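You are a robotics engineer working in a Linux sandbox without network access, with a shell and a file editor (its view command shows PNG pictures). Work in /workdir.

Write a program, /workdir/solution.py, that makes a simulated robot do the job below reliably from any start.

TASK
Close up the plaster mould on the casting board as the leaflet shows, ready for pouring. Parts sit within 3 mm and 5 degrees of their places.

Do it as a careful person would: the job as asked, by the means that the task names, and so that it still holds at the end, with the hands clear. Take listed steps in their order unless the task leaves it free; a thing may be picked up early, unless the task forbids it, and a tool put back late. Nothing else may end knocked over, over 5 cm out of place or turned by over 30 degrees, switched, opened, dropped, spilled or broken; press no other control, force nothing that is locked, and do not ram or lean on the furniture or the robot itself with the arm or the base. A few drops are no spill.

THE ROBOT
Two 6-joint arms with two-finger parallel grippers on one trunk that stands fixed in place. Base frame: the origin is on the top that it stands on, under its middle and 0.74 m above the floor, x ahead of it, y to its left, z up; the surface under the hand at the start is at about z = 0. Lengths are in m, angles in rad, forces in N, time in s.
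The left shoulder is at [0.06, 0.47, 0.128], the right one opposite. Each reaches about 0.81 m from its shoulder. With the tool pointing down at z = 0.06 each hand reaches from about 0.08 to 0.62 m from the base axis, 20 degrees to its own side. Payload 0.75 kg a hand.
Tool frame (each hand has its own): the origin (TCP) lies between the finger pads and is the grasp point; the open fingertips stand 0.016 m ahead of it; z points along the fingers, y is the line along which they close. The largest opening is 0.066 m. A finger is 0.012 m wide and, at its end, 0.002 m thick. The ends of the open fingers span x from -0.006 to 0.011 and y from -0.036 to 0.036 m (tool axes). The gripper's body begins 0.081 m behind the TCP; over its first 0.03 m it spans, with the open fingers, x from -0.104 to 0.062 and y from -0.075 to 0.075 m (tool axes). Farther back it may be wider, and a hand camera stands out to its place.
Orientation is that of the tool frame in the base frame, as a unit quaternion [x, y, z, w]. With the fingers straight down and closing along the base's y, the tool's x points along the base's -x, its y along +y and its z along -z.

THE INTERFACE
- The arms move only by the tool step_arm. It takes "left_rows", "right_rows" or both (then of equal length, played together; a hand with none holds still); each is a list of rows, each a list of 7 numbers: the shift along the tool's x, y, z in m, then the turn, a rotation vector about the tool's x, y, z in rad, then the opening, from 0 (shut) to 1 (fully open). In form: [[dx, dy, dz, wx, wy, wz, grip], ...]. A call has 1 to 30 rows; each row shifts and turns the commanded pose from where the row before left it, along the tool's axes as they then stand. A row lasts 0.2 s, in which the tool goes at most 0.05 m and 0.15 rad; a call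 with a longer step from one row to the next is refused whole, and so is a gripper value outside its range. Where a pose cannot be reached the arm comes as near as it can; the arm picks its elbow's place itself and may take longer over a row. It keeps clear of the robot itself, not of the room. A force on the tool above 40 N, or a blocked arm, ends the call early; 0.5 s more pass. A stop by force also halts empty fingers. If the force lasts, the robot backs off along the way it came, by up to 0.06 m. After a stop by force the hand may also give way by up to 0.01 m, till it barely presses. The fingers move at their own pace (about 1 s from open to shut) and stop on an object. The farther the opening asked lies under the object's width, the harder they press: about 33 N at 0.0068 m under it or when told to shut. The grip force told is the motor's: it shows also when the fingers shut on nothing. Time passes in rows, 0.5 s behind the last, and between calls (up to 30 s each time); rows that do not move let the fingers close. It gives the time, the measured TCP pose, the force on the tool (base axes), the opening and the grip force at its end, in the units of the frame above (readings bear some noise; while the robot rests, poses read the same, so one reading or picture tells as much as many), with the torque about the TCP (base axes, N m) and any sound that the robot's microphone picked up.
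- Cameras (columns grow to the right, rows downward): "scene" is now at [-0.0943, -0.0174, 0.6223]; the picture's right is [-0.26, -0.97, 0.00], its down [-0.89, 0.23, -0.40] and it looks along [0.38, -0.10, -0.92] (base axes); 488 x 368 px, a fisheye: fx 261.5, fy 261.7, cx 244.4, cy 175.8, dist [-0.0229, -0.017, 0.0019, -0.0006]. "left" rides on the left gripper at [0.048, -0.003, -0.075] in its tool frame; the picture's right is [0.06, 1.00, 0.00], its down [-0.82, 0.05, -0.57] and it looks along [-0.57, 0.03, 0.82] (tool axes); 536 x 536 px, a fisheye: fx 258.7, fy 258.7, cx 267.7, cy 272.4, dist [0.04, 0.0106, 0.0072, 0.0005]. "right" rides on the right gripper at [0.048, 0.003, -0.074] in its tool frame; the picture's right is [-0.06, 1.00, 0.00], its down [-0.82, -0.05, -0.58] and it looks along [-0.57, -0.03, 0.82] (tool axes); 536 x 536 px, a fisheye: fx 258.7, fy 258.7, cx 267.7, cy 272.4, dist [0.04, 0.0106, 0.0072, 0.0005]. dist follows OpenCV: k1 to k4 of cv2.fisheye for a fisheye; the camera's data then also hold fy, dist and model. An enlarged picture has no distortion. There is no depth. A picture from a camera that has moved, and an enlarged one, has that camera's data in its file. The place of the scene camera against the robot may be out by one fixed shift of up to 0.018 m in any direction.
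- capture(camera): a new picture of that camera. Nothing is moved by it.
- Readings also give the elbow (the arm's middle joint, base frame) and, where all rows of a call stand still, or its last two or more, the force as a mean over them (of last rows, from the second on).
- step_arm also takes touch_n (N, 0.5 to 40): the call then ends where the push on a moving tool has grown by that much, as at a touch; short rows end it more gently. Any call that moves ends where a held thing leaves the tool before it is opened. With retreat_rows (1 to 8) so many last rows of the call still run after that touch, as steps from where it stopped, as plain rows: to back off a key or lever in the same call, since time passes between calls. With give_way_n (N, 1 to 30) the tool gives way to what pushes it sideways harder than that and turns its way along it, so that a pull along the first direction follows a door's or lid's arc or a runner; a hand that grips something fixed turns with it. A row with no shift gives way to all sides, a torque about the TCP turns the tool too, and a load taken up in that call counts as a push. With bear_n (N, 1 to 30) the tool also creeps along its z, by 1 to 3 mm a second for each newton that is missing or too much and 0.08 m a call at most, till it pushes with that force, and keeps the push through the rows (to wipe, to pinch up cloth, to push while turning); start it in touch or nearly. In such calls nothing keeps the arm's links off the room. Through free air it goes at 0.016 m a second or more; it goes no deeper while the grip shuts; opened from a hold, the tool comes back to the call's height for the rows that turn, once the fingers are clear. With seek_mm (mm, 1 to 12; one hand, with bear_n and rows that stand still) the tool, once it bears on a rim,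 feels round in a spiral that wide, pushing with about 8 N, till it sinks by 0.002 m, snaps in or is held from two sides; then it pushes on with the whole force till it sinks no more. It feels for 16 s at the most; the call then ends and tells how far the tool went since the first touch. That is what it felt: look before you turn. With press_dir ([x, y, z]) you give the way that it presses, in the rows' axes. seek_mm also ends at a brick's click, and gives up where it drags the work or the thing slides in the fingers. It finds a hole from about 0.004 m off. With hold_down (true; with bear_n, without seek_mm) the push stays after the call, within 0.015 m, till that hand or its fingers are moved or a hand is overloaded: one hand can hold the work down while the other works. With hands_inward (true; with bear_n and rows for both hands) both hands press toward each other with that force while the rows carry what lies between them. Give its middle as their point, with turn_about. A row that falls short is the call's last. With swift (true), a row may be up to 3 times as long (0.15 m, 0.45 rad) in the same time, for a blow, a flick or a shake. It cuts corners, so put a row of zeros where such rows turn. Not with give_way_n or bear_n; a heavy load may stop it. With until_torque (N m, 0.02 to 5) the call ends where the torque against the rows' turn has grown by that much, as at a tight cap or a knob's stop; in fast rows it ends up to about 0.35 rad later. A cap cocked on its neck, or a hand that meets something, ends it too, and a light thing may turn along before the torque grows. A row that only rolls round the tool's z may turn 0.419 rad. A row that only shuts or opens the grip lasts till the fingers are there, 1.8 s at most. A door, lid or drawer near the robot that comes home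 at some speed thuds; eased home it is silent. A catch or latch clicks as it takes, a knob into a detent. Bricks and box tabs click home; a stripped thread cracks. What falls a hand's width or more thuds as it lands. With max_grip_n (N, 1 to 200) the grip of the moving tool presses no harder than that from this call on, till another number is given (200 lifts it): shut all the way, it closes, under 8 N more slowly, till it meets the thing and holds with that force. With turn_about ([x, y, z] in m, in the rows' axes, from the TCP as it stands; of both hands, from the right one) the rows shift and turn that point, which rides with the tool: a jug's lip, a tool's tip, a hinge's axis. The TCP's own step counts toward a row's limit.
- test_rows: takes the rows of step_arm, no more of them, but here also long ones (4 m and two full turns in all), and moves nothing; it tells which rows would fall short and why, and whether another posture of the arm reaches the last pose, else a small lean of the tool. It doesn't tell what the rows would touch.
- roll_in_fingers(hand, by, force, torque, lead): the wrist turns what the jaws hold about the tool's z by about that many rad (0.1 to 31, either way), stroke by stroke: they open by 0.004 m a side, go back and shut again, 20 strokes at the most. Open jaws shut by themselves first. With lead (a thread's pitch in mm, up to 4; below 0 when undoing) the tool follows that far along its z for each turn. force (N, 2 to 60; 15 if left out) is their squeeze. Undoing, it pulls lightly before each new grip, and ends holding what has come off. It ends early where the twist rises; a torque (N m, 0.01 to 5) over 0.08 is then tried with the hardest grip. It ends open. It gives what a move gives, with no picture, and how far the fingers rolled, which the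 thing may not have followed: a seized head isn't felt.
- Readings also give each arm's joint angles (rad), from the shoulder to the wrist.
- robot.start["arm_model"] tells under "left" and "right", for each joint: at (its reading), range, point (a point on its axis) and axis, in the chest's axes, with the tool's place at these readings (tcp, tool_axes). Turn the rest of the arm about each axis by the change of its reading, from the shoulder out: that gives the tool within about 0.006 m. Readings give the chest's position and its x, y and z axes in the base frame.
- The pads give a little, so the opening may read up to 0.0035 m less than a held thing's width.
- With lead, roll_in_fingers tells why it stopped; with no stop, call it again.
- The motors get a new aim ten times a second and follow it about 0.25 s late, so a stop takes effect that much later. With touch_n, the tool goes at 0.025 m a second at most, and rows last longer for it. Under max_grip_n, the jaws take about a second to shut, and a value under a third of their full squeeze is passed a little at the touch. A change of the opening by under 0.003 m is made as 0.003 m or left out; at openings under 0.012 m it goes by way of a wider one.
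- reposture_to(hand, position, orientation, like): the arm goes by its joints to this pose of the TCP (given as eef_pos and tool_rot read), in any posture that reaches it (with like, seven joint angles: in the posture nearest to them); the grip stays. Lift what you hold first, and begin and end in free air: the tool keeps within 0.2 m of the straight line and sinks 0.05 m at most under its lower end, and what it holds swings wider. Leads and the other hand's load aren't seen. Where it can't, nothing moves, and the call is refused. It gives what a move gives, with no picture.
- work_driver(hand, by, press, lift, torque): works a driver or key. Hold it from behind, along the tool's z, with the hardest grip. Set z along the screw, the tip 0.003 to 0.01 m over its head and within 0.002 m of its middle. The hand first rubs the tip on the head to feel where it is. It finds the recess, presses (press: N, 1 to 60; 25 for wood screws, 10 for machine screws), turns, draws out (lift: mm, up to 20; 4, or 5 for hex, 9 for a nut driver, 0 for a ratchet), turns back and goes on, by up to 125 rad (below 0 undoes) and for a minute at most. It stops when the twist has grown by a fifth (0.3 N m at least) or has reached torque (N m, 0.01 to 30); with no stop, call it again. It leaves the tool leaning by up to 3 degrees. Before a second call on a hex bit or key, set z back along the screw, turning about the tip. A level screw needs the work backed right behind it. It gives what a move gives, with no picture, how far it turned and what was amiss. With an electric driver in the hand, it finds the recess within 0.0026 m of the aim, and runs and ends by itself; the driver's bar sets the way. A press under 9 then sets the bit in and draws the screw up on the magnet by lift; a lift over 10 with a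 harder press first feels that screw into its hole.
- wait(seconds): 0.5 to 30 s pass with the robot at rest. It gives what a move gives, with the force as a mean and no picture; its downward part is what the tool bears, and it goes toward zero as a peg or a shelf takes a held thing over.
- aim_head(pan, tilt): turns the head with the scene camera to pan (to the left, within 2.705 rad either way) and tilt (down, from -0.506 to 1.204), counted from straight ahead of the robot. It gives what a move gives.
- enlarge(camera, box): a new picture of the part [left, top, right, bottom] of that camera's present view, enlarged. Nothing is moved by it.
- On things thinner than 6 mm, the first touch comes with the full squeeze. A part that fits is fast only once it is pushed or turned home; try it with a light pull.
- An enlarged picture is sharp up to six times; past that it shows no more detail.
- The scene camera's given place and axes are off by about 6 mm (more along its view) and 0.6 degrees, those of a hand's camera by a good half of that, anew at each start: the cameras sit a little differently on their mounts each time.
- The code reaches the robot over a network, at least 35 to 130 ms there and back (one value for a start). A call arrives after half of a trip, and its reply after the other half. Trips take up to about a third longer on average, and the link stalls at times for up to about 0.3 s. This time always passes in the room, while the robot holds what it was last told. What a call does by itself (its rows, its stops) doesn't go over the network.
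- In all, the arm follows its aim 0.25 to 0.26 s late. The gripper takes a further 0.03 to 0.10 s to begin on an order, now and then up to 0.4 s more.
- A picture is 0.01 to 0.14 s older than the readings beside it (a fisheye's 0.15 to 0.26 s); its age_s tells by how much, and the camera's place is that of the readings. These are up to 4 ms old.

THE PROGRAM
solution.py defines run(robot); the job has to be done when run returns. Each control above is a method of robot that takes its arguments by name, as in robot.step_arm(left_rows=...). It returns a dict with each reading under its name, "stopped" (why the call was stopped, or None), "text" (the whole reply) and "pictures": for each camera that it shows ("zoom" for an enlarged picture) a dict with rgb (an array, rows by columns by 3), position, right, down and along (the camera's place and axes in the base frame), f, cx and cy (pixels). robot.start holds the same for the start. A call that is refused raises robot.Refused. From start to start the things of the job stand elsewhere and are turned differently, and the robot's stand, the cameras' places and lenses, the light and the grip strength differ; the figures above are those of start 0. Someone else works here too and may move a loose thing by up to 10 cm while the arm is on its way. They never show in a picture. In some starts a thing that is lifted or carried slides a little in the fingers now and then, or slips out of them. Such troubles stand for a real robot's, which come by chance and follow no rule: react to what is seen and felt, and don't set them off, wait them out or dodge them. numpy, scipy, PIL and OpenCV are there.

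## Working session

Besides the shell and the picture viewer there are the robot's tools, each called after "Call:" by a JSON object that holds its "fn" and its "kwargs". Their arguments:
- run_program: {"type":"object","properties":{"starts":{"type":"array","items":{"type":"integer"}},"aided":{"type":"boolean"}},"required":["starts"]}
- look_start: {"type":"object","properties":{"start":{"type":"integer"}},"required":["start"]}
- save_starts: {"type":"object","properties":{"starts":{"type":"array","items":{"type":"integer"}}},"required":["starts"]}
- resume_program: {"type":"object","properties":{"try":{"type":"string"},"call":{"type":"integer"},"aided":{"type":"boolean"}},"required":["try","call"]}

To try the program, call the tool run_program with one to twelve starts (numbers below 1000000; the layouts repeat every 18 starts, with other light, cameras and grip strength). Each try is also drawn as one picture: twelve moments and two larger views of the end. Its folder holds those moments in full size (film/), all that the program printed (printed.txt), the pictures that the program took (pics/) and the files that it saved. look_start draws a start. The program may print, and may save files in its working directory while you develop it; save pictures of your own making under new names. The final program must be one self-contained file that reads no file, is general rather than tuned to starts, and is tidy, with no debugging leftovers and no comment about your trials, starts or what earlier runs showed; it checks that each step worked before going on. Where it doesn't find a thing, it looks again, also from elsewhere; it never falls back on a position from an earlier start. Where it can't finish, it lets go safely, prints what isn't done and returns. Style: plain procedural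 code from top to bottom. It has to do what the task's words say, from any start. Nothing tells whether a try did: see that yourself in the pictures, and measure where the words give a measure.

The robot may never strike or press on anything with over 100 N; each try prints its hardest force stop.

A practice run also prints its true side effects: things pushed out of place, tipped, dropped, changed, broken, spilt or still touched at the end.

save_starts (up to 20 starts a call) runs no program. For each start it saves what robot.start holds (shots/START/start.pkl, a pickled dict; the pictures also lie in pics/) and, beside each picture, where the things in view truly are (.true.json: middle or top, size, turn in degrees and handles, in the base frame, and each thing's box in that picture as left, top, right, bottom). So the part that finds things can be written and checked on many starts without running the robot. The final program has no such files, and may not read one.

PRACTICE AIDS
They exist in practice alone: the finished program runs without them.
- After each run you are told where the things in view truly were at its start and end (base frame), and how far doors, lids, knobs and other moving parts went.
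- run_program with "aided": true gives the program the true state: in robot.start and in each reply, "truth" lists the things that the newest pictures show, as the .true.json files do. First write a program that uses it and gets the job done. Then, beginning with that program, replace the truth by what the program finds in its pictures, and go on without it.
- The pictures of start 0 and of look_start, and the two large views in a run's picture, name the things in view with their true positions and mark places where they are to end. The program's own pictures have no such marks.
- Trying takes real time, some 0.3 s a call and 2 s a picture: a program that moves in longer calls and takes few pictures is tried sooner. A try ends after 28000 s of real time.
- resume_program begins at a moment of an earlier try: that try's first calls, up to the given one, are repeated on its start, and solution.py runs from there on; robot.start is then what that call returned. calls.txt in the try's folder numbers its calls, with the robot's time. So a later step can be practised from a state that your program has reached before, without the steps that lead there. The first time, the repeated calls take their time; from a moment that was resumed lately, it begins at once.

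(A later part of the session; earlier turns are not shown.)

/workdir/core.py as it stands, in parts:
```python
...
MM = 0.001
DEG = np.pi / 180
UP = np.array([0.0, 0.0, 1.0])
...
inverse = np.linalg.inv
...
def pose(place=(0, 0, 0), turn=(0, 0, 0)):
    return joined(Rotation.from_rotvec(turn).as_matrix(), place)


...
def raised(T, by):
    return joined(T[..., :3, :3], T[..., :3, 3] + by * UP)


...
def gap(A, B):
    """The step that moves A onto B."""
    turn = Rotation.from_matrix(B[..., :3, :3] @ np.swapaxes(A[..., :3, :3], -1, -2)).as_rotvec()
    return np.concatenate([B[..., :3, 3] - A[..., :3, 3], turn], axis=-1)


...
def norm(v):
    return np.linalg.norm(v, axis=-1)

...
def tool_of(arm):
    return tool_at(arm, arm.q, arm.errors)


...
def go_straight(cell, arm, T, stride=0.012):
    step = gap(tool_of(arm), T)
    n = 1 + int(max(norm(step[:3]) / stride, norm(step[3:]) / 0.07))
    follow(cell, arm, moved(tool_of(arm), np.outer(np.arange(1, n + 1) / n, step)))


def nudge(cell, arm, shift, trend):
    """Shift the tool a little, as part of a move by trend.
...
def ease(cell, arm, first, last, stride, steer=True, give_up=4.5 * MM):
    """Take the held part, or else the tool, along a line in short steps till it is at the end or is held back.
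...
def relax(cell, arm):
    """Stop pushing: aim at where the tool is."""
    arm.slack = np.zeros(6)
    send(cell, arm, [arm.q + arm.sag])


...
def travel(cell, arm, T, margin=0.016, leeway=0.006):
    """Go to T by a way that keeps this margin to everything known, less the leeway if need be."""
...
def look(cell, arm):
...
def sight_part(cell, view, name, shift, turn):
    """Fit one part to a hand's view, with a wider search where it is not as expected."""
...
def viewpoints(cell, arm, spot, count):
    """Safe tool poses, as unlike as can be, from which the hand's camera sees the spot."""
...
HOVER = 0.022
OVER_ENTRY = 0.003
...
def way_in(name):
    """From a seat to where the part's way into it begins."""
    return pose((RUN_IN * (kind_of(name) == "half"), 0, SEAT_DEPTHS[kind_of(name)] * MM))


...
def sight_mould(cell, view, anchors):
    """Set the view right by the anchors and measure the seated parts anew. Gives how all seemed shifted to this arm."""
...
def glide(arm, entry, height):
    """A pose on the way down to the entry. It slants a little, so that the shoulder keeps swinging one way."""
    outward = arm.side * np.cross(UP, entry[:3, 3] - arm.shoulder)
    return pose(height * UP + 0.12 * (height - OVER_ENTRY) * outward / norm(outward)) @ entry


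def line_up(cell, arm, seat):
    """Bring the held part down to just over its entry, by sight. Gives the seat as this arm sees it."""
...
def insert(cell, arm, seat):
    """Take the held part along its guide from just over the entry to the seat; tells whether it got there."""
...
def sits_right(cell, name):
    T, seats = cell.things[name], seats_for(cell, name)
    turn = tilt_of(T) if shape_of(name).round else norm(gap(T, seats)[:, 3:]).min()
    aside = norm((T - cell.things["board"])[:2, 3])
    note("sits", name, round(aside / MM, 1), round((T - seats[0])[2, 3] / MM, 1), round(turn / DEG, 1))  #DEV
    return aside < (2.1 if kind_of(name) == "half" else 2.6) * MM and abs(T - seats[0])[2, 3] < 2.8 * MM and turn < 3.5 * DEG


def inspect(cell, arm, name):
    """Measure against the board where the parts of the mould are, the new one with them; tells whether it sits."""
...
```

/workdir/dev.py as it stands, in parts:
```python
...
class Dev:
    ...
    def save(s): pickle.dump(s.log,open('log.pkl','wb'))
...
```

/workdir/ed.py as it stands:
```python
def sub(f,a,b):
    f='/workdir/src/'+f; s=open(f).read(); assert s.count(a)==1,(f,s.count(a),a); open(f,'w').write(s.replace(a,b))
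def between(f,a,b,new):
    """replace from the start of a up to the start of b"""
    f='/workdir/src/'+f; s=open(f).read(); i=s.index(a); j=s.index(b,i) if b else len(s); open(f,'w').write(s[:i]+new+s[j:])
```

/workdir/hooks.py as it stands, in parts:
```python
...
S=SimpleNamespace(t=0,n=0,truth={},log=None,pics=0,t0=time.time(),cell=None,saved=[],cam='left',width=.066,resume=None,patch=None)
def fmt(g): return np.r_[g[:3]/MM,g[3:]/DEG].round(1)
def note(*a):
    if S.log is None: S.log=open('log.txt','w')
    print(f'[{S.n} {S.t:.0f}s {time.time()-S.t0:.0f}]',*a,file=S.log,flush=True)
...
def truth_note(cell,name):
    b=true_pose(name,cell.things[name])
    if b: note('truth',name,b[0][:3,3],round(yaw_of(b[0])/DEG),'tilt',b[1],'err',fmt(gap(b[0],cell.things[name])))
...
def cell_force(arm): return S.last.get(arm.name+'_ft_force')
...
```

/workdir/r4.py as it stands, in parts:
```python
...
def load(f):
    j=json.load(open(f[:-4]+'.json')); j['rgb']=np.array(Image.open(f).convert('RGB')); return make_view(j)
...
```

```bash
cd /workdir && grep -vE "ease|still|chi|travel|inspect" runs/027_start3/log.txt | sed -E 's/ +/ /g' | cut -c1-150 | head -72
```

```text
[250 317s 0] sits left half 0.6 -0.1 1.1
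[252 317s 2] recognise right half [ 0.1612 -0.2373 0.039 ] [0. 0. 1.] 0.31 128 0.77
[252 317s 2] recognise right half [ 0.1582 -0.2264 0.049 ] [ 0.24 -0.32 0.92] 0.43 157 0.83
[252 317s 3] recognise right half [ 0.1867 -0.2393 0.0151] [-1. 0. -0.] 0.51 218 0.9
[252 317s 3] recognise right half [ 0.188 -0.2408 0.0114] [-1. -0. 0.02] 0.54 229 0.9
[252 317s 4] recognise right half [ 0.18 -0.2156 0.0439] [ 0. 1. -0.] 0.21 81 0.86
[252 317s 4] recognise right half [ 0.1683 -0.2184 0.0575] [-0.17 0.93 0.31] 0.52 211 0.9
[252 317s 5] recognise right half [ 0.1652 -0.2369 0.0443] [-0. -1. 0.] 0.26 103 0.85
[252 317s 6] recognise right half [ 0.1719 -0.2265 0.0659] [-0.04 -0.96 0.28] 0.28 85 0.85
[252 317s 6] recognise right half [ 0.1876 -0.2406 0.018 ] [1. 0. 0.] 0.91 347 0.93
[252 317s 7] recognise right half [ 0.188 -0.2409 0.0172] [1. 0. 0.01] 0.92 351 0.93
[252 317s 7] recognise right half [ 0.1772 -0.2468 0.0399] [ 0. -0. -1.] 0.23 86 0.9
[252 317s 8] recognise right half [ 0.1672 -0.2357 0.0339] [-0.33 -0.25 -0.91] 0.33 104 0.92
[252 317s 8] FALLEN right half 0.83 (array([ 0.1876, -0.2406, 0.018 ]), array([1., 0., 0.]))
[252 317s 11] PLAN right half False right 2.25 [ 53.1 5.2 20.8 -76.9 55.8 -55.8] [ 0.2949 -0.3183] [0. 1. 0.]
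[256 334s 16] sight 1 ['right half'] 0.85 152 [-1.5 0.2 -0.3 0. -0.2 0.1] col 1.0
[256 334s 16] truth right half [ 0.2185 -0.2236 0. ] -168 tilt 90 err [-70.8 -23.3 -0.4 -16.9 88.1 -1.8]
[264 340s 18] sight 2 ['right half'] 0.88 154 [-0.3 0.4 0.2 0. -0. 0.1] col 1.0
[264 340s 18] truth right half [ 0.2185 -0.2236 0. ] -168 tilt 90 err [-71.1 -22.9 -0.2 -17. 88.1 -1.7]
[271 346s 20] gripped right half 0.0395 [ 1. -1.1 0. -0.3 -0.2 0.2]
[275 349s 22] sight 3 ['right half'] 0.88 128 [-0.3 0.1 0. 0.4 0.1 0.1] col 0.98
[275 349s 22] truth right half [ 0.2071 -0.2478 0.022 ] 122 tilt 90 err [-61.2 -1.6 -0.6 37.7 86.2 53.1]
[282 370s 32] sight 4 ['right half'] 0.85 125 [-0. 0.1 -0.4 0.3 0.1 0.1] col 0.6
[282 370s 32] truth right half [ 0.2809 -0.3324 0.018 ] -48 tilt 90 err [ 14.3 14.1 45.4 60.1 -66.7 -0.5]
[299 392s 40] sits left half 0.6 -0.1 1.1
[300 392s 42] PLAN right half False right 3.87 [ 18. 43.4 64.9 -37.5 -37.5 -84.2] [ 0.3005 -0.3644] [0. 0. 1.]
[304 400s 44] sight 5 ['right half'] 0.97 295 [ 1.2 0.3 -0.5 -0.6 -0.4 -0.4] col 0.98
[304 400s 44] truth right half [ 0.2799 -0.3324 0. ] -48 tilt 90 err [ 16.4 14. 44.6 60. -67.1 -0.7]
[313 407s 47] sight 6 ['right half'] 0.97 275 [ 0. 0.2 0. -0.1 0.1 0.1] col 0.99
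[313 407s 47] truth right half [ 0.2799 -0.3324 0. ] -48 tilt 90 err [ 16.3 14.2 44.5 59.9 -67. -0.6]
[320 414s 49] gripped right half 0.0358 [ 1.1 -0.4 0.8 -0.1 -0.1 -0.4]
[324 417s 51] sight 7 ['right half'] 0.96 266 [-0.1 0.7 -0.1 -0.3 -0.1 -0.4] col 0.96
[324 417s 51] truth right half [ 0.2759 -0.3314 0.02 ] -48 tilt 90 err [ 16.6 14.4 44.1 59.4 -66.8 -0.4]
[330 434s 61] sight 8 ['right half'] 0.98 247 [ -0.3 -5.1 -6.8 -11.9 1.8 -1.1] col 0.94
[330 434s 61] truth right half [ 0.3165 -0.3564 0.008 ] 168 tilt 12 err [-15.5 -20.9 8.8 -12.1 1.4 -1. ]
[345 454s 69] sits left half 0.6 -0.1 1.1
[346 454s 70] PLAN right half True right 3.76 [ 29.5 4.9 76.2 -12.6 -12.6 -89.4] [ 0.1313 -0.0113] [0. 0. 1.]
[349 461s 72] sight 9 ['right half'] 0.98 263 [ 1. -1.1 -0.7 -0. -0.2 -0.1] col 0.99
[349 461s 72] truth right half [ 0.3156 -0.351 0. ] 169 tilt 0 err [-13.4 -14.1 -0.8 0. -0.1 -0.9]
[358 468s 75] sight 10 ['right half'] 0.96 259 [-0. 0.1 0.5 -0.2 -0.1 -0.1] col 0.96
[358 468s 75] truth right half [ 0.3156 -0.351 0. ] 169 tilt 0 err [-13.3 -14.1 -0.2 -0.1 -0.2 -1. ]
[365 474s 77] gripped right half 0.0136 [ 0.8 -0.7 1.2 -0.4 -0.1 -0.6]
[369 477s 79] sight 11 ['right half'] 0.99 163 [-1.6 0.5 0.2 -0.2 0.1 1. ] col 0.9
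[369 477s 79] truth right half [ 0.3117 -0.3516 0.021 ] 170 tilt 0 err [-13.8 -13.7 0.2 -0.6 0.2 -0.3]
[370 481s 80] HALT stopped in row 10 (right hand): the held thing left the tool; the commanded pose is now the measured one ['stopped in row 10 (right
[370 481s 80] SETBACK the right arm was stopped: stopped in row 10 (right hand): the held thing left the tool; the commanded pose is now the measured 
[371 482s 81] EMPTY 0.0
[373 488s 82] sits left half 0.6 -0.1 1.1
[375 488s 84] recognise right half [ 0.2377 -0.2837 0.035 ] [-0. 0. 1.] 0.98 401 0.98
[375 488s 85] recognise right half [ 0.2375 -0.2836 0.0355] [-0.01 0. 1. ] 0.99 403 0.98
[375 488s 85] recognise right half [ 0.2665 -0.2952 0.0211] [-1. -0. 0.] 0.24 99 0.8
[375 488s 86] recognise right half [ 0.2601 -0.2887 0.0288] [-1. -0.01 0.07] 0.27 112 0.81
[375 488s 86] recognise right half [ 0.2342 -0.2776 0.0457] [-0. 1. -0.] 0.32 127 0.91
[375 488s 87] recognise right half [ 0.2264 -0.273 0.0558] [0.06 0.99 0.1 ] 0.43 163 0.92
[375 488s 87] recognise right half [ 0.2368 -0.2783 0.0419] [-0. -1. -0.] 0.46 166 0.84
[375 488s 88] recognise right half [ 0.2267 -0.2753 0.055 ] [-0.05 -0.99 0.14] 0.45 165 0.93
[375 488s 88] recognise right half [ 0.2634 -0.3027 0.0222] [1. 0. 0.] 0.31 92 0.7
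[375 488s 89] recognise right half [ 0.2604 -0.2898 0.0344] [ 1. 0.01 -0.04] 0.34 122 0.72
[375 488s 89] recognise right half [ 0.2368 -0.2832 0.0364] [-0. -0. -1.] 0.58 228 0.97
[375 488s 90] recognise right half [ 0.2246 -0.2747 0.052 ] [ 0.06 0.04 -1. ] 0.55 213 0.96
[375 488s 90] FALLEN right half 0.98 (array([ 0.2377, -0.2837, 0.035 ]), array([-0., 0., 1.]))
[375 488s 90] PLAN right half True right 3.51 [ 29.5 0.7 77.8 -15.7 15.7 89. ] [ 0.1313 -0.0113] [0. 0. 1.]
[379 503s 94] sight 12 ['right half'] 0.97 293 [-2.6 2.4 -0.5 -0.1 0.5 0.2] col 0.94
[379 503s 94] truth right half [ 0.2677 -0.2628 0. ] -160 tilt 0 err [-13. -11.8 -0.6 -0.1 0.4 -1.2]
[388 510s 96] sight 13 ['right half'] 0.97 287 [ 0.1 0.3 0.4 -0. -0.1 -0. ] col 0.96
[388 510s 96] truth right half [ 0.2677 -0.2628 0. ] -160 tilt 0 err [-12.8 -11.5 -0.2 -0.1 0.3 -1.2]
[395 517s 98] gripped right half 0.0134 [ 0.8 0.4 1. -0.2 -0.4 -0.4]
[399 520s 101] sight 14 ['right half'] 0.98 211 [-1.4 0.2 -0.1 0.5 0.6 1.5] col 0.87
[399 520s 101] truth right half [ 0.2635 -0.2631 0.021 ] -158 tilt 1 err [-12.8 -11.5 -0.4 -0.2 0.8 -0.7]
[402 526s 104] sight 15 ['right half'] 0.98 209 [-0.1 -0. 0. -0.2 -0.2 0. ] col 0.94
[402 526s 104] truth right half [ 0.146 -0.033 0.038] -90 tilt 1 err [-10.1 -10.3 0.7 -0.7 -0.2 -1. ]
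[402 526s 105] sight 16 ['board', 'foot', 'left half'] 0.85 537 [-1. 1. 0.8 -0.1 -0.4 0. ] col 0.3
```

View /workdir/runs/027_start3/film.png

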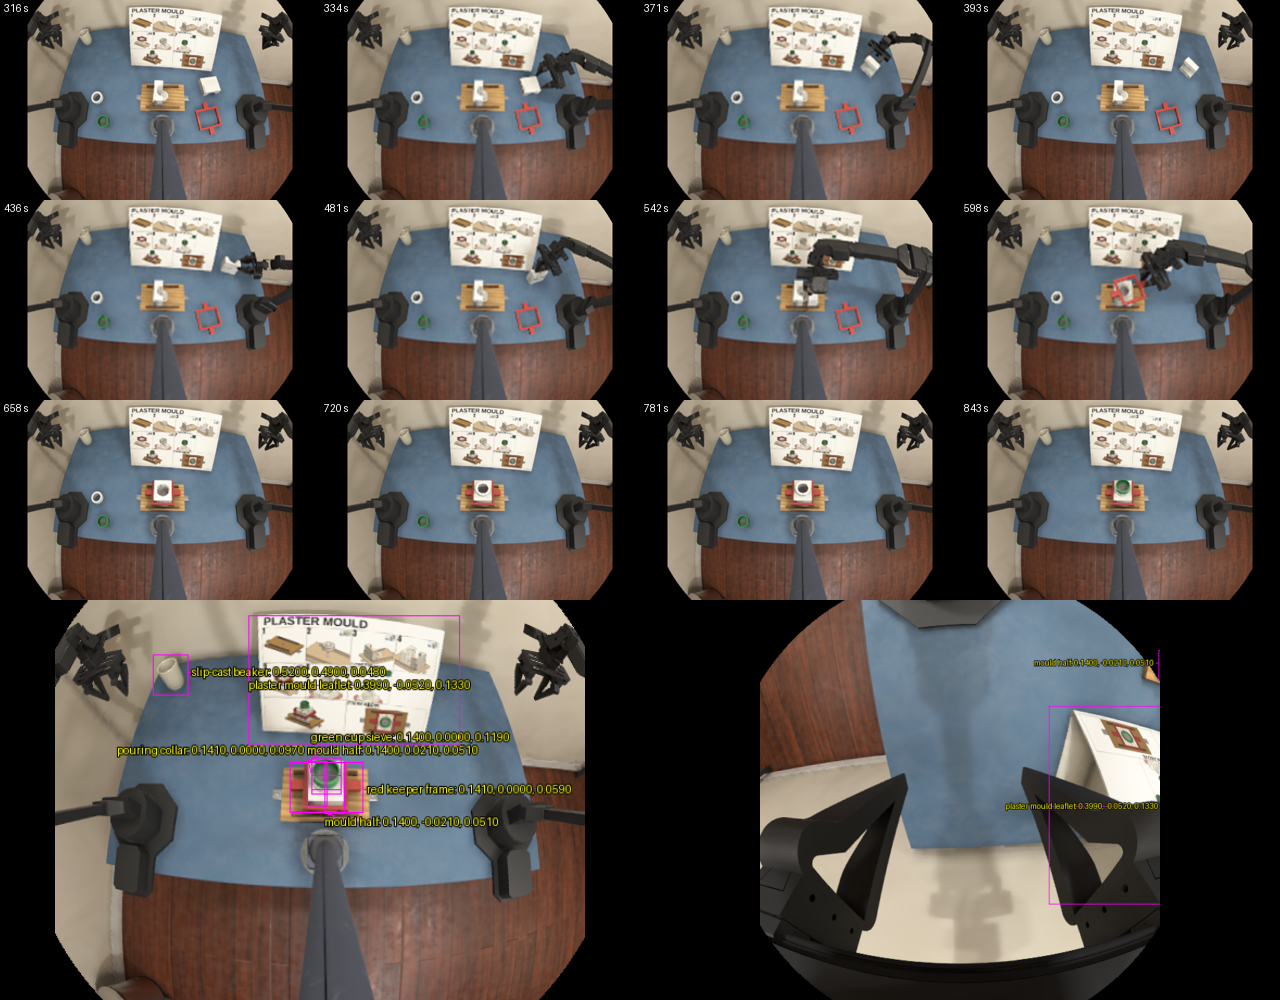

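```bash
cd /workdir && grep -E "PLAN|LINED|BLOCK|OFF|placed|sits|SETB|FALLEN" runs/027_start3/log.txt | sed -E 's/ +/ /g' | cut -c1-130 | tail -34 | grep -v "sits left"; grep -B14 "collar does not" runs/027_start3/log.txt | sed -E 's/ +/ /g' | cut -c1-130
```

```text
[252 317s 8] FALLEN right half 0.83 (array([ 0.1876, -0.2406, 0.018 ]), array([1., 0., 0.]))
[252 317s 11] PLAN right half False right 2.25 [ 53.1 5.2 20.8 -76.9 55.8 -55.8] [ 0.2949 -0.3183] [0. 1. 0.]
[300 392s 42] PLAN right half False right 3.87 [ 18. 43.4 64.9 -37.5 -37.5 -84.2] [ 0.3005 -0.3644] [0. 0. 1.]
[346 454s 70] PLAN right half True right 3.76 [ 29.5 4.9 76.2 -12.6 -12.6 -89.4] [ 0.1313 -0.0113] [0. 0. 1.]
[370 481s 80] SETBACK the right arm was stopped: stopped in row 10 (right hand): the held thing left the tool; the commanded pose 
[375 488s 90] FALLEN right half 0.98 (array([ 0.2377, -0.2837, 0.035 ]), array([-0., 0., 1.]))
[375 488s 90] PLAN right half True right 3.51 [ 29.5 0.7 77.8 -15.7 15.7 89. ] [ 0.1313 -0.0113] [0. 0. 1.]
[412 535s 110] LINED right half [-0.6 0.1 2.1 -0.5 0.2 0.3]
[437 556s 121] placed right half [ -0.4 -0.4 11.2 -0.1 -0.2 -89.8]
[437 556s 121] sits right half 0.6 -0.8 0.3
[440 567s 123] sits right half 0.6 -0.8 0.3
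[441 567s 124] PLAN frame True right 3.04 [ 65.9 0. 18.7 -25.1 -0. -178.2] [ 0.1311 -0.0107] [0. 0. 1.]
[481 611s 143] LINED frame [ 0.1 0. 2. -0.3 -0.2 -0.2]
[486 615s 144] BLOCKED
[502 630s 153] LINED frame [ 0.4 -0.6 3. -0.3 0.1 -0.1]
[527 651s 164] placed frame [ 0.7 0.2 52.6 0.6 -0.1 -89.7]
[527 651s 164] sits frame 0.7 0.6 0.6
[530 658s 167] PLAN collar True left 3.66 [ 2.6 -4.5 26.1 18.8 -10.9 118.8] [ 0.132 -0.0113] [0. 0. 1.]
[570 702s 188] LINED collar [-0.2 -0.1 2.5 0.2 -0. -0.6]
[580 712s 194] SETBACK the collar does not sit right
[585 720s 199] FALLEN collar 0.82 (array([ 0.1319, -0.011 , 0.0951]), array([ 0., -0., 1.]))
[585 720s 200] PLAN collar True right 3.69 [ 5. -1.3 26.1 25.8 -3.4 163.1] [ 0.1317 -0.0113] [0. 0. 1.]
[623 762s 219] LINED collar [-0.5 -0.3 2.6 -0.3 -0.3 -0.4]
[634 772s 224] placed collar [ 1.5 0.5 83.5 -0. -0.2 0.2]
[634 772s 224] sits collar 1.6 -0.5 0.2
[637 781s 227] PLAN sieve True left 3.0 [ 7.2 -1.9 27.6 52.6 -6.9 157.1] [ 0.1329 -0.0108] [0. 0. 1.]
[677 822s 245] LINED sieve [-0. 0.6 2.8 -0.4 0.1 -0.3]
[690 834s 250] placed sieve [ -0.2 0.1 100.7 -0.2 0.3 44.6]
[690 834s 250] sits sieve 0.2 -1.3 0.3
[573 705s 189] ease 1 0 [-0.1 -0.5 1. 0.1 -0.2 -0.6] 0.0 [-0.3, 0.7, 2.9]
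[574 705s 190] ease 1 0 [-0.3 -0.1 -0.1 0.1 -0.1 -0.7] 0.0 [0.7, -2.1, 1.1]
[575 706s 190] ease 0 0 [-0.3 -0.1 -0.8 0.1 -0.1 -0.7] 0.0 [-0.2, -1.7, 1.9]
[580 712s 192] sight 72 ['board'] 0.91 242 [ 0.4 -0.5 0.7 0. 0. -0. ] col 0.3
[580 712s 192] sight 73 ['foot'] 0.82 63 [ 0.2 0.4 -0.2 -0. -0. 0. ] col 0.94
[580 712s 192] inspect foot [ -0.3 -0.9 11.5 0.2 0.4 104.9]
[580 712s 192] sight 74 ['left half'] 0.9 120 [-0.2 0.5 -0.5 -0.4 -0. 0.5] col 0.88
[580 712s 192] inspect left half [ 0.4 -0.3 12.2 -0.5 0.5 90.1]
[580 712s 193] sight 75 ['right half'] 0.91 118 [-0.1 -0.2 -0. 0.3 -0. -0.4] col 0.95
[580 712s 193] inspect right half [ 0.4 0.4 12. 0.3 0.2 -89.8]
[580 712s 193] sight 76 ['frame'] 0.92 179 [ 0.3 0.7 1.1 0. 0.1 -0.1] col 0.34
[580 712s 193] inspect frame [ 0.5 0.1 51.7 0.7 -0.1 -89.8]
[580 712s 193] sight 77 ['collar'] 0.34 97 [ 0. 0.6 -0.9 0.1 0.1 0. ] col 0.99
[580 712s 194] sight 78 ['collar'] 0.41 104 [ -1.5 -1.6 -16.4 -12.1 5.8 0. ] col 0.88
[580 712s 194] SETBACK the collar does not sit right
```

```bash
cd /workdir && cat > sv.py <<'EOF'
# sv.py RUN k...: raw crop and overlay of sights
import sys,pickle,glob,numpy as np,cv2
from PIL import Image
from hooks import *
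def sights(d):
    f=open(d+'/sights.pkl','rb'); out={}
    while True:
        try: s=pickle.load(f); out[s['k']]=s
        except EOFError: return out
def view_of(d,s):
    import json
    fs=sorted(glob.glob(f"{d}/pics/*_{s['cam']}.png")); best=None
    for f in fs:
        j=json.load(open(f[:-4]+'.json')); 
        e=norm(np.array(j['position'])-s['place'][:3,3])+.1*norm(np.array(j['along'])-s['place'][:3,2])
        if best is None or e<best[0]: best=(e,f,j)
    return best
if __name__=='__main__':
    d=sys.argv[1]; ims=[]
    for k in sys.argv[2:]:
        ims.append(cv2.resize(np.array(Image.open(f'{d}/ov/{int(k):03d}.jpg'))[90:450,90:450],None,fx=1.7,fy=1.7,interpolation=cv2.INTER_CUBIC))
    Image.fromarray(np.hstack(ims)).save('tmp/a.png')
EOF
python3 sv.py runs/027_start3 72 77
```

```text
(no output)
```

View /workdir/tmp/a.png

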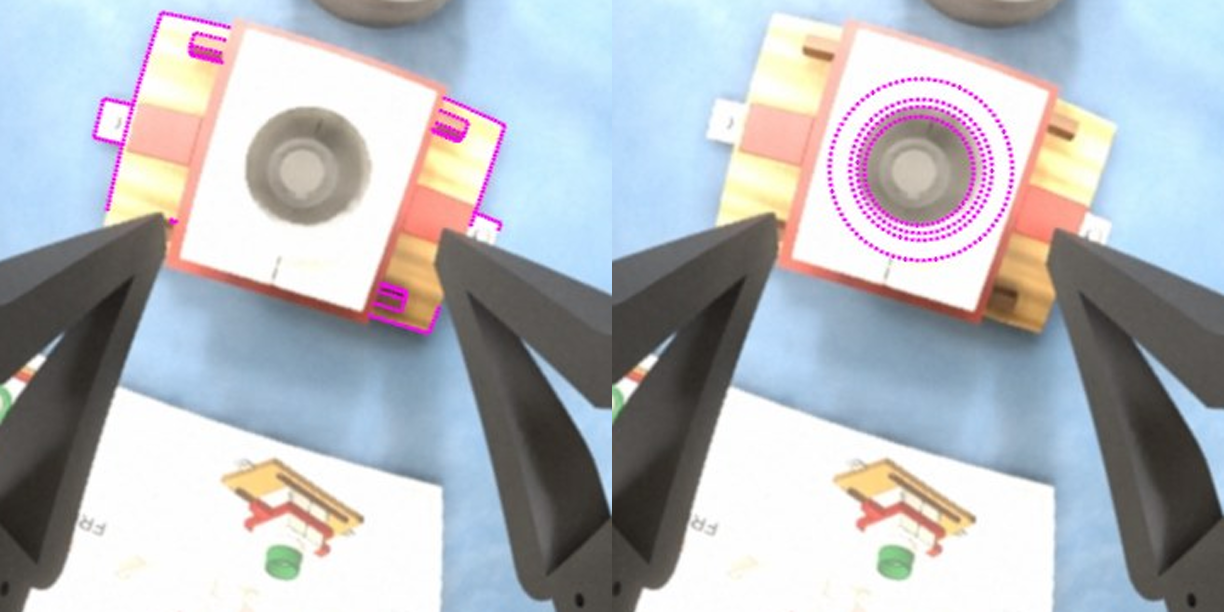

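```bash
cd /workdir && python3 - <<'EOF'
from ed import *
between('70_handle.py','def inspect',None,'''def inspect(cell, arm, name):
    """Measure against the board where the parts of the mould are, the new one with them; tells whether it sits."""
    for T in (None, *viewpoints(cell, arm, cell.things[name][:3, 3], 3)):
        if T is not None:
            travel(cell, arm, T, 0.03, 0.01)
        view = look(cell, arm)
        sight_mould(cell, view, ["board"])
        fit = sight_part(cell, view, name, 2 * MM, 1.5 * DEG)
        if fit.share > 0.6:
            cell.things[name] = fit.motion @ cell.things[name]
            note("placed", name, fmt(gap(cell.things["board"], cell.things[name])))  #DEV
            truth_note(cell, name)  #DEV
            return sits_right(cell, name)
    cell.lost[name] = cell.things[name]
    return False
''')
EOF
./build.sh; cat > exp_w.py <<'EOF'
import sys; sys.path.insert(0,'/workdir')
from hooks import *
import core
S.resume='/workdir/'+open('/workdir/tmp/cp.txt').read().strip()
def wig(cell,arm,entry):
    top=cell.things[arm.held][2,3]
    t=np.cross(UP,entry[:3,3]-arm.shoulder); t/=norm(t); r=np.cross(t,UP)
    for k,(a,b) in enumerate([(1,0),(-1,0),(-1,0),(1,0),(0,1),(0,-1),(0,-1),(0,1)]):
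        sh=(a*t+b*r)*1.2*MM
        nudge(cell,arm,sh,3*sh)
        note('  wig',k,fmt(gap(entry,cell.things[arm.held])),cell_force(arm))
        if cell.things[arm.held][2,3]<top-1.0*MM: return True
    return False
def pis(cell,arm,seat):
    travel(cell,arm,glide(arm,seat@way_in(arm.held),HOVER)@inverse(arm.grip))
    for off in [(0,0),(1,0),(-1,0),(0,1),(0,-1),(0,0),(.7,.7),(-.7,-.7)]:
        o=pose(np.r_[off,0]*MM)
        sf=core.seats_for; core.seats_for=lambda c,n: o@sf(c,n)
        seat=line_up(cell,arm,seat); core.seats_for=sf
        entry=seat@way_in(arm.held); e0=inverse(o)@entry
        at=fmt(gap(e0,cell.things[arm.held]))
        short=ease(cell,arm,raised(entry,OVER_ENTRY),raised(entry,-3.5*MM),1.5*MM,give_up=3*MM)
        note('TRIAL',off,at,'->',fmt(gap(e0,cell.things[arm.held])),round(short*1000,1),cell_force(arm))
        if short>.8*MM:
            ok=wig(cell,arm,e0)
            short=ease(cell,arm,raised(entry,OVER_ENTRY),raised(entry,-5*MM),1.5*MM,steer=False,give_up=2*MM)
            note('TRIAL wig',ok,round(short*1000,1))
        relax(cell,arm)
        go_straight(cell,arm,raised(tool_of(arm),entry[2,3]+HOVER-cell.things[arm.held][2,3]),4*MM)
        go_straight(cell,arm,glide(arm,e0,HOVER)@inverse(arm.grip),6*MM)
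    raise SystemExit
core.put_in_seat=pis
_run=run
def run(robot):
    try: _run(robot)
    except SystemExit: pass
EOF
ls runs/025_start7/*.pkl runs/025_start0/*frame*; echo runs/025_start0/$(ls runs/025_start0 | grep frame | tail -1) > tmp/cp.txt; cat tmp/cp.txt; cp exp_w.py solution.py
```

```text
runs/025_start0/cp_323_frame.pkl
runs/025_start7/cp_100_foot.pkl
runs/025_start7/cp_172_left_half.pkl
runs/025_start7/cp_240_right_half.pkl
runs/025_start7/cp_316_frame.pkl
runs/025_start7/cp_343_frame.pkl
runs/025_start7/cp_454_collar.pkl
runs/025_start7/cp_506_sieve.pkl
runs/025_start7/sights.pkl
runs/025_start0/cp_323_frame.pkl
```

Call:
{"fn": "resume_program", "kwargs": {"try": "025_start0", "call": 323, "aided": true}}

```text
start 0: the program ran to its end; ended at 627 s after 223 calls; force stops 0; side effects: mould keeper is still touched; picture: runs/028_start0/film.png
truly, at the start (base frame, m): plaster foot piece middle [0.154, 0.163, 0.011], turned 132.0 degrees; mould half middle [0.184, -0.339, 0.039], turned 102.0 degrees; mould half middle [0.11, 0.252, 0.039], turned -103.0 degrees; red keeper frame middle [0.078, -0.211, 0.007], turned 10.0 degrees; pouring collar middle [0.013, 0.167, 0.013], turned -171.0 degrees; green cup sieve middle [0.219, 0.402, 0.017], turned -70.0 degrees; slip-cast beaker middle [0.52, 0.49, 0.048], turned -90.0 degrees; plaster mould leaflet middle [0.423, 0.098, 0.133], turned -87.0 degrees
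truly, at the end (base frame, m): plaster foot piece middle [0.14, -0.001, 0.023], turned 177.0 degrees; mould half middle [0.14, -0.022, 0.051], turned -88.0 degrees; mould half middle [0.14, 0.02, 0.051], turned 92.0 degrees; red keeper frame middle [0.143, -0.001, 0.12], turned -89.0 degrees; pouring collar middle [0.013, 0.167, 0.013], turned -171.0 degrees; green cup sieve middle [0.219, 0.402, 0.017], turned -70.0 degrees; slip-cast beaker middle [0.52, 0.49, 0.048], turned -90.0 degrees; plaster mould leaflet middle [0.423, 0.098, 0.133], turned -87.0 degrees
```

```bash
cd /workdir && grep -E "TRIAL|wig|SETB|PLAN" runs/028_start0/log.txt | sed -E 's/ +/ /g; s/^\[[0-9]+ [0-9]+s [0-9]+\] //' | cut -c1-150; grep -E "inspect (left|right)" runs/028_start0/log.txt | sed -E 's/ +/ /g; s/^\[[0-9]+ [0-9]+s [0-9]+\] inspect//' | paste - - | awk 'NR%2==0'
```

```text
PLAN frame True right 2.95 [ 66.4 0. 18.6 -31.3 -0. -177.3] [0.1403 0.0049] [0. 0. 1.]
TRIAL (0, 0) [-0.2 0. 2.2 0.2 0.2 0. ] -> [ 1.2 1. -1. 0.4 0.1 0.1] 2.5 [0.7, -1.2, 8.4]
wig 0 [ 1.2 1.1 -1.1 0.5 -0. 0.1] [2.0, 1.4, 8.8]
wig 1 [ 1.2 1.1 -1. 0.8 0.2 0.1] [-1.0, -0.1, 5.0]
wig 2 [ 0.3 0.2 -2.3 0.5 0.3 0.2] [-2.0, 1.0, 3.8]
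TRIAL wig True 0.4
TRIAL (1, 0) [ 1.2 -1.8 1.6 -0.6 0.3 -0.3] -> [ 0.3 -0.1 -4.9 0.7 -0.4 0.5] -1.4 [-1.1, 3.2, 2.9]
TRIAL (-1, 0) [-1.7 0.3 2.9 0. -0.1 -0.2] -> [-0.4 0.1 -3.7 0.4 -0.5 -0.4] -0.2 [0.7, 2.1, 2.8]
TRIAL (0, 1) [-0.2 1. 2.6 0.1 -0.1 0.1] -> [ 0.6 1.5 -1.2 0.9 -0.2 -0.2] 2.3 [1.5, 1.1, 9.1]
wig 0 [ 0.6 1.4 -1.3 0.9 -0.2 -0.2] [0.3, -0.3, 6.6]
wig 1 [ 0.8 -0.2 -3.4 0.5 -0.1 -0. ] [-0.2, 0.8, 1.9]
TRIAL wig True -0.3
TRIAL (0, -1) [-0.4 -1.8 2.9 0.2 0.4 0.1] -> [ 0.1 -0.5 -3.7 0.4 0.2 0.1] -0.2 [-0.4, 2.9, 2.5]
TRIAL (0, 0) [-0.2 -0.6 3.2 -0.4 0.3 -0.3] -> [ 0.2 0.6 -4.3 -0.5 0.3 -0.4] -0.8 [-0.3, -0.1, 2.1]
TRIAL (0.7, 0.7) [ 0.6 0.5 2.2 -0.1 0. 0.1] -> [ 0.6 2.3 -1.5 0.2 0. 0.1] 2.0 [-0.9, -3.0, 8.4]
wig 0 [ 0.8 2.3 -1.3 0.4 0. 0. ] [0.4, -2.3, 9.1]
wig 1 [ 0.9 2.5 -1.4 0.6 -0.2 -0.1] [-0.4, -3.4, 10.3]
wig 2 [ 1.1 2.2 -1.6 0.6 -0.2 -0.1] [-0.7, -1.4, 8.3]
wig 3 [ 0.6 1.2 -5. 0.1 -0. 0. ] [0.5, -0.4, 1.3]
TRIAL wig True -0.0
TRIAL (-0.7, -0.7) [-0.9 -1.5 1.7 -0.2 0.3 0.4] -> [-0.7 0.5 -1.2 0.4 0.1 0.3] 2.3 [-0.2, -0.5, 4.8]
wig 0 [-0.7 0.4 -1.5 0.4 0.1 0.3] [1.9, 0.8, 6.0]
wig 1 [-0.4 0.4 -2. 0.3 0.1 0.4] [-0.9, -1.7, 4.4]
wig 2 [ 0.2 -0.5 -2.6 0.4 0.2 0.3] [-0.3, 2.1, 2.3]
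TRIAL wig True -0.5
 left half [-0.2 0. 11.3 -0.3 -0.2 91.2]	 right half [ 0.1 -1.4 11.5 -0.2 -0.3 -90.3]
 left half [ 0.1 -0.6 12.3 0.1 -0.4 90.9]	 right half [ -0.2 -1.3 11.8 -0.5 -0.5 -89.6]
 left half [ 0.1 -0.9 12.2 0. -0.2 91.3]	 right half [ -0.1 -1.1 11.8 -0.4 -0.5 -89.4]
 left half [ 0. -1.1 12. -0.1 -0.1 90.9]	 right half [ 0.1 -0.8 11.9 -0.2 -0.4 -89.5]
 left half [-0. -1. 11.9 -0. -0.2 90.9]	 right half [ 0.3 -0.6 12. 0.1 -0.5 -89.2]
 left half [ 0. -1.1 11.9 -0. -0.1 91. ]	 right half [ -0.2 -1. 11.5 -0.3 -0.4 -88.4]
 left half [ 0.1 -1.1 11.8 -0. -0.1 91. ]	 right half [ -0.3 -1.1 11.4 -0.4 -0.4 -88.2]
 left half [ 0.2 -0.8 11.9 0.3 -0.3 91.6]	 right half [ -0.3 -0.8 11.5 -0.2 -0.3 -87.8]
```

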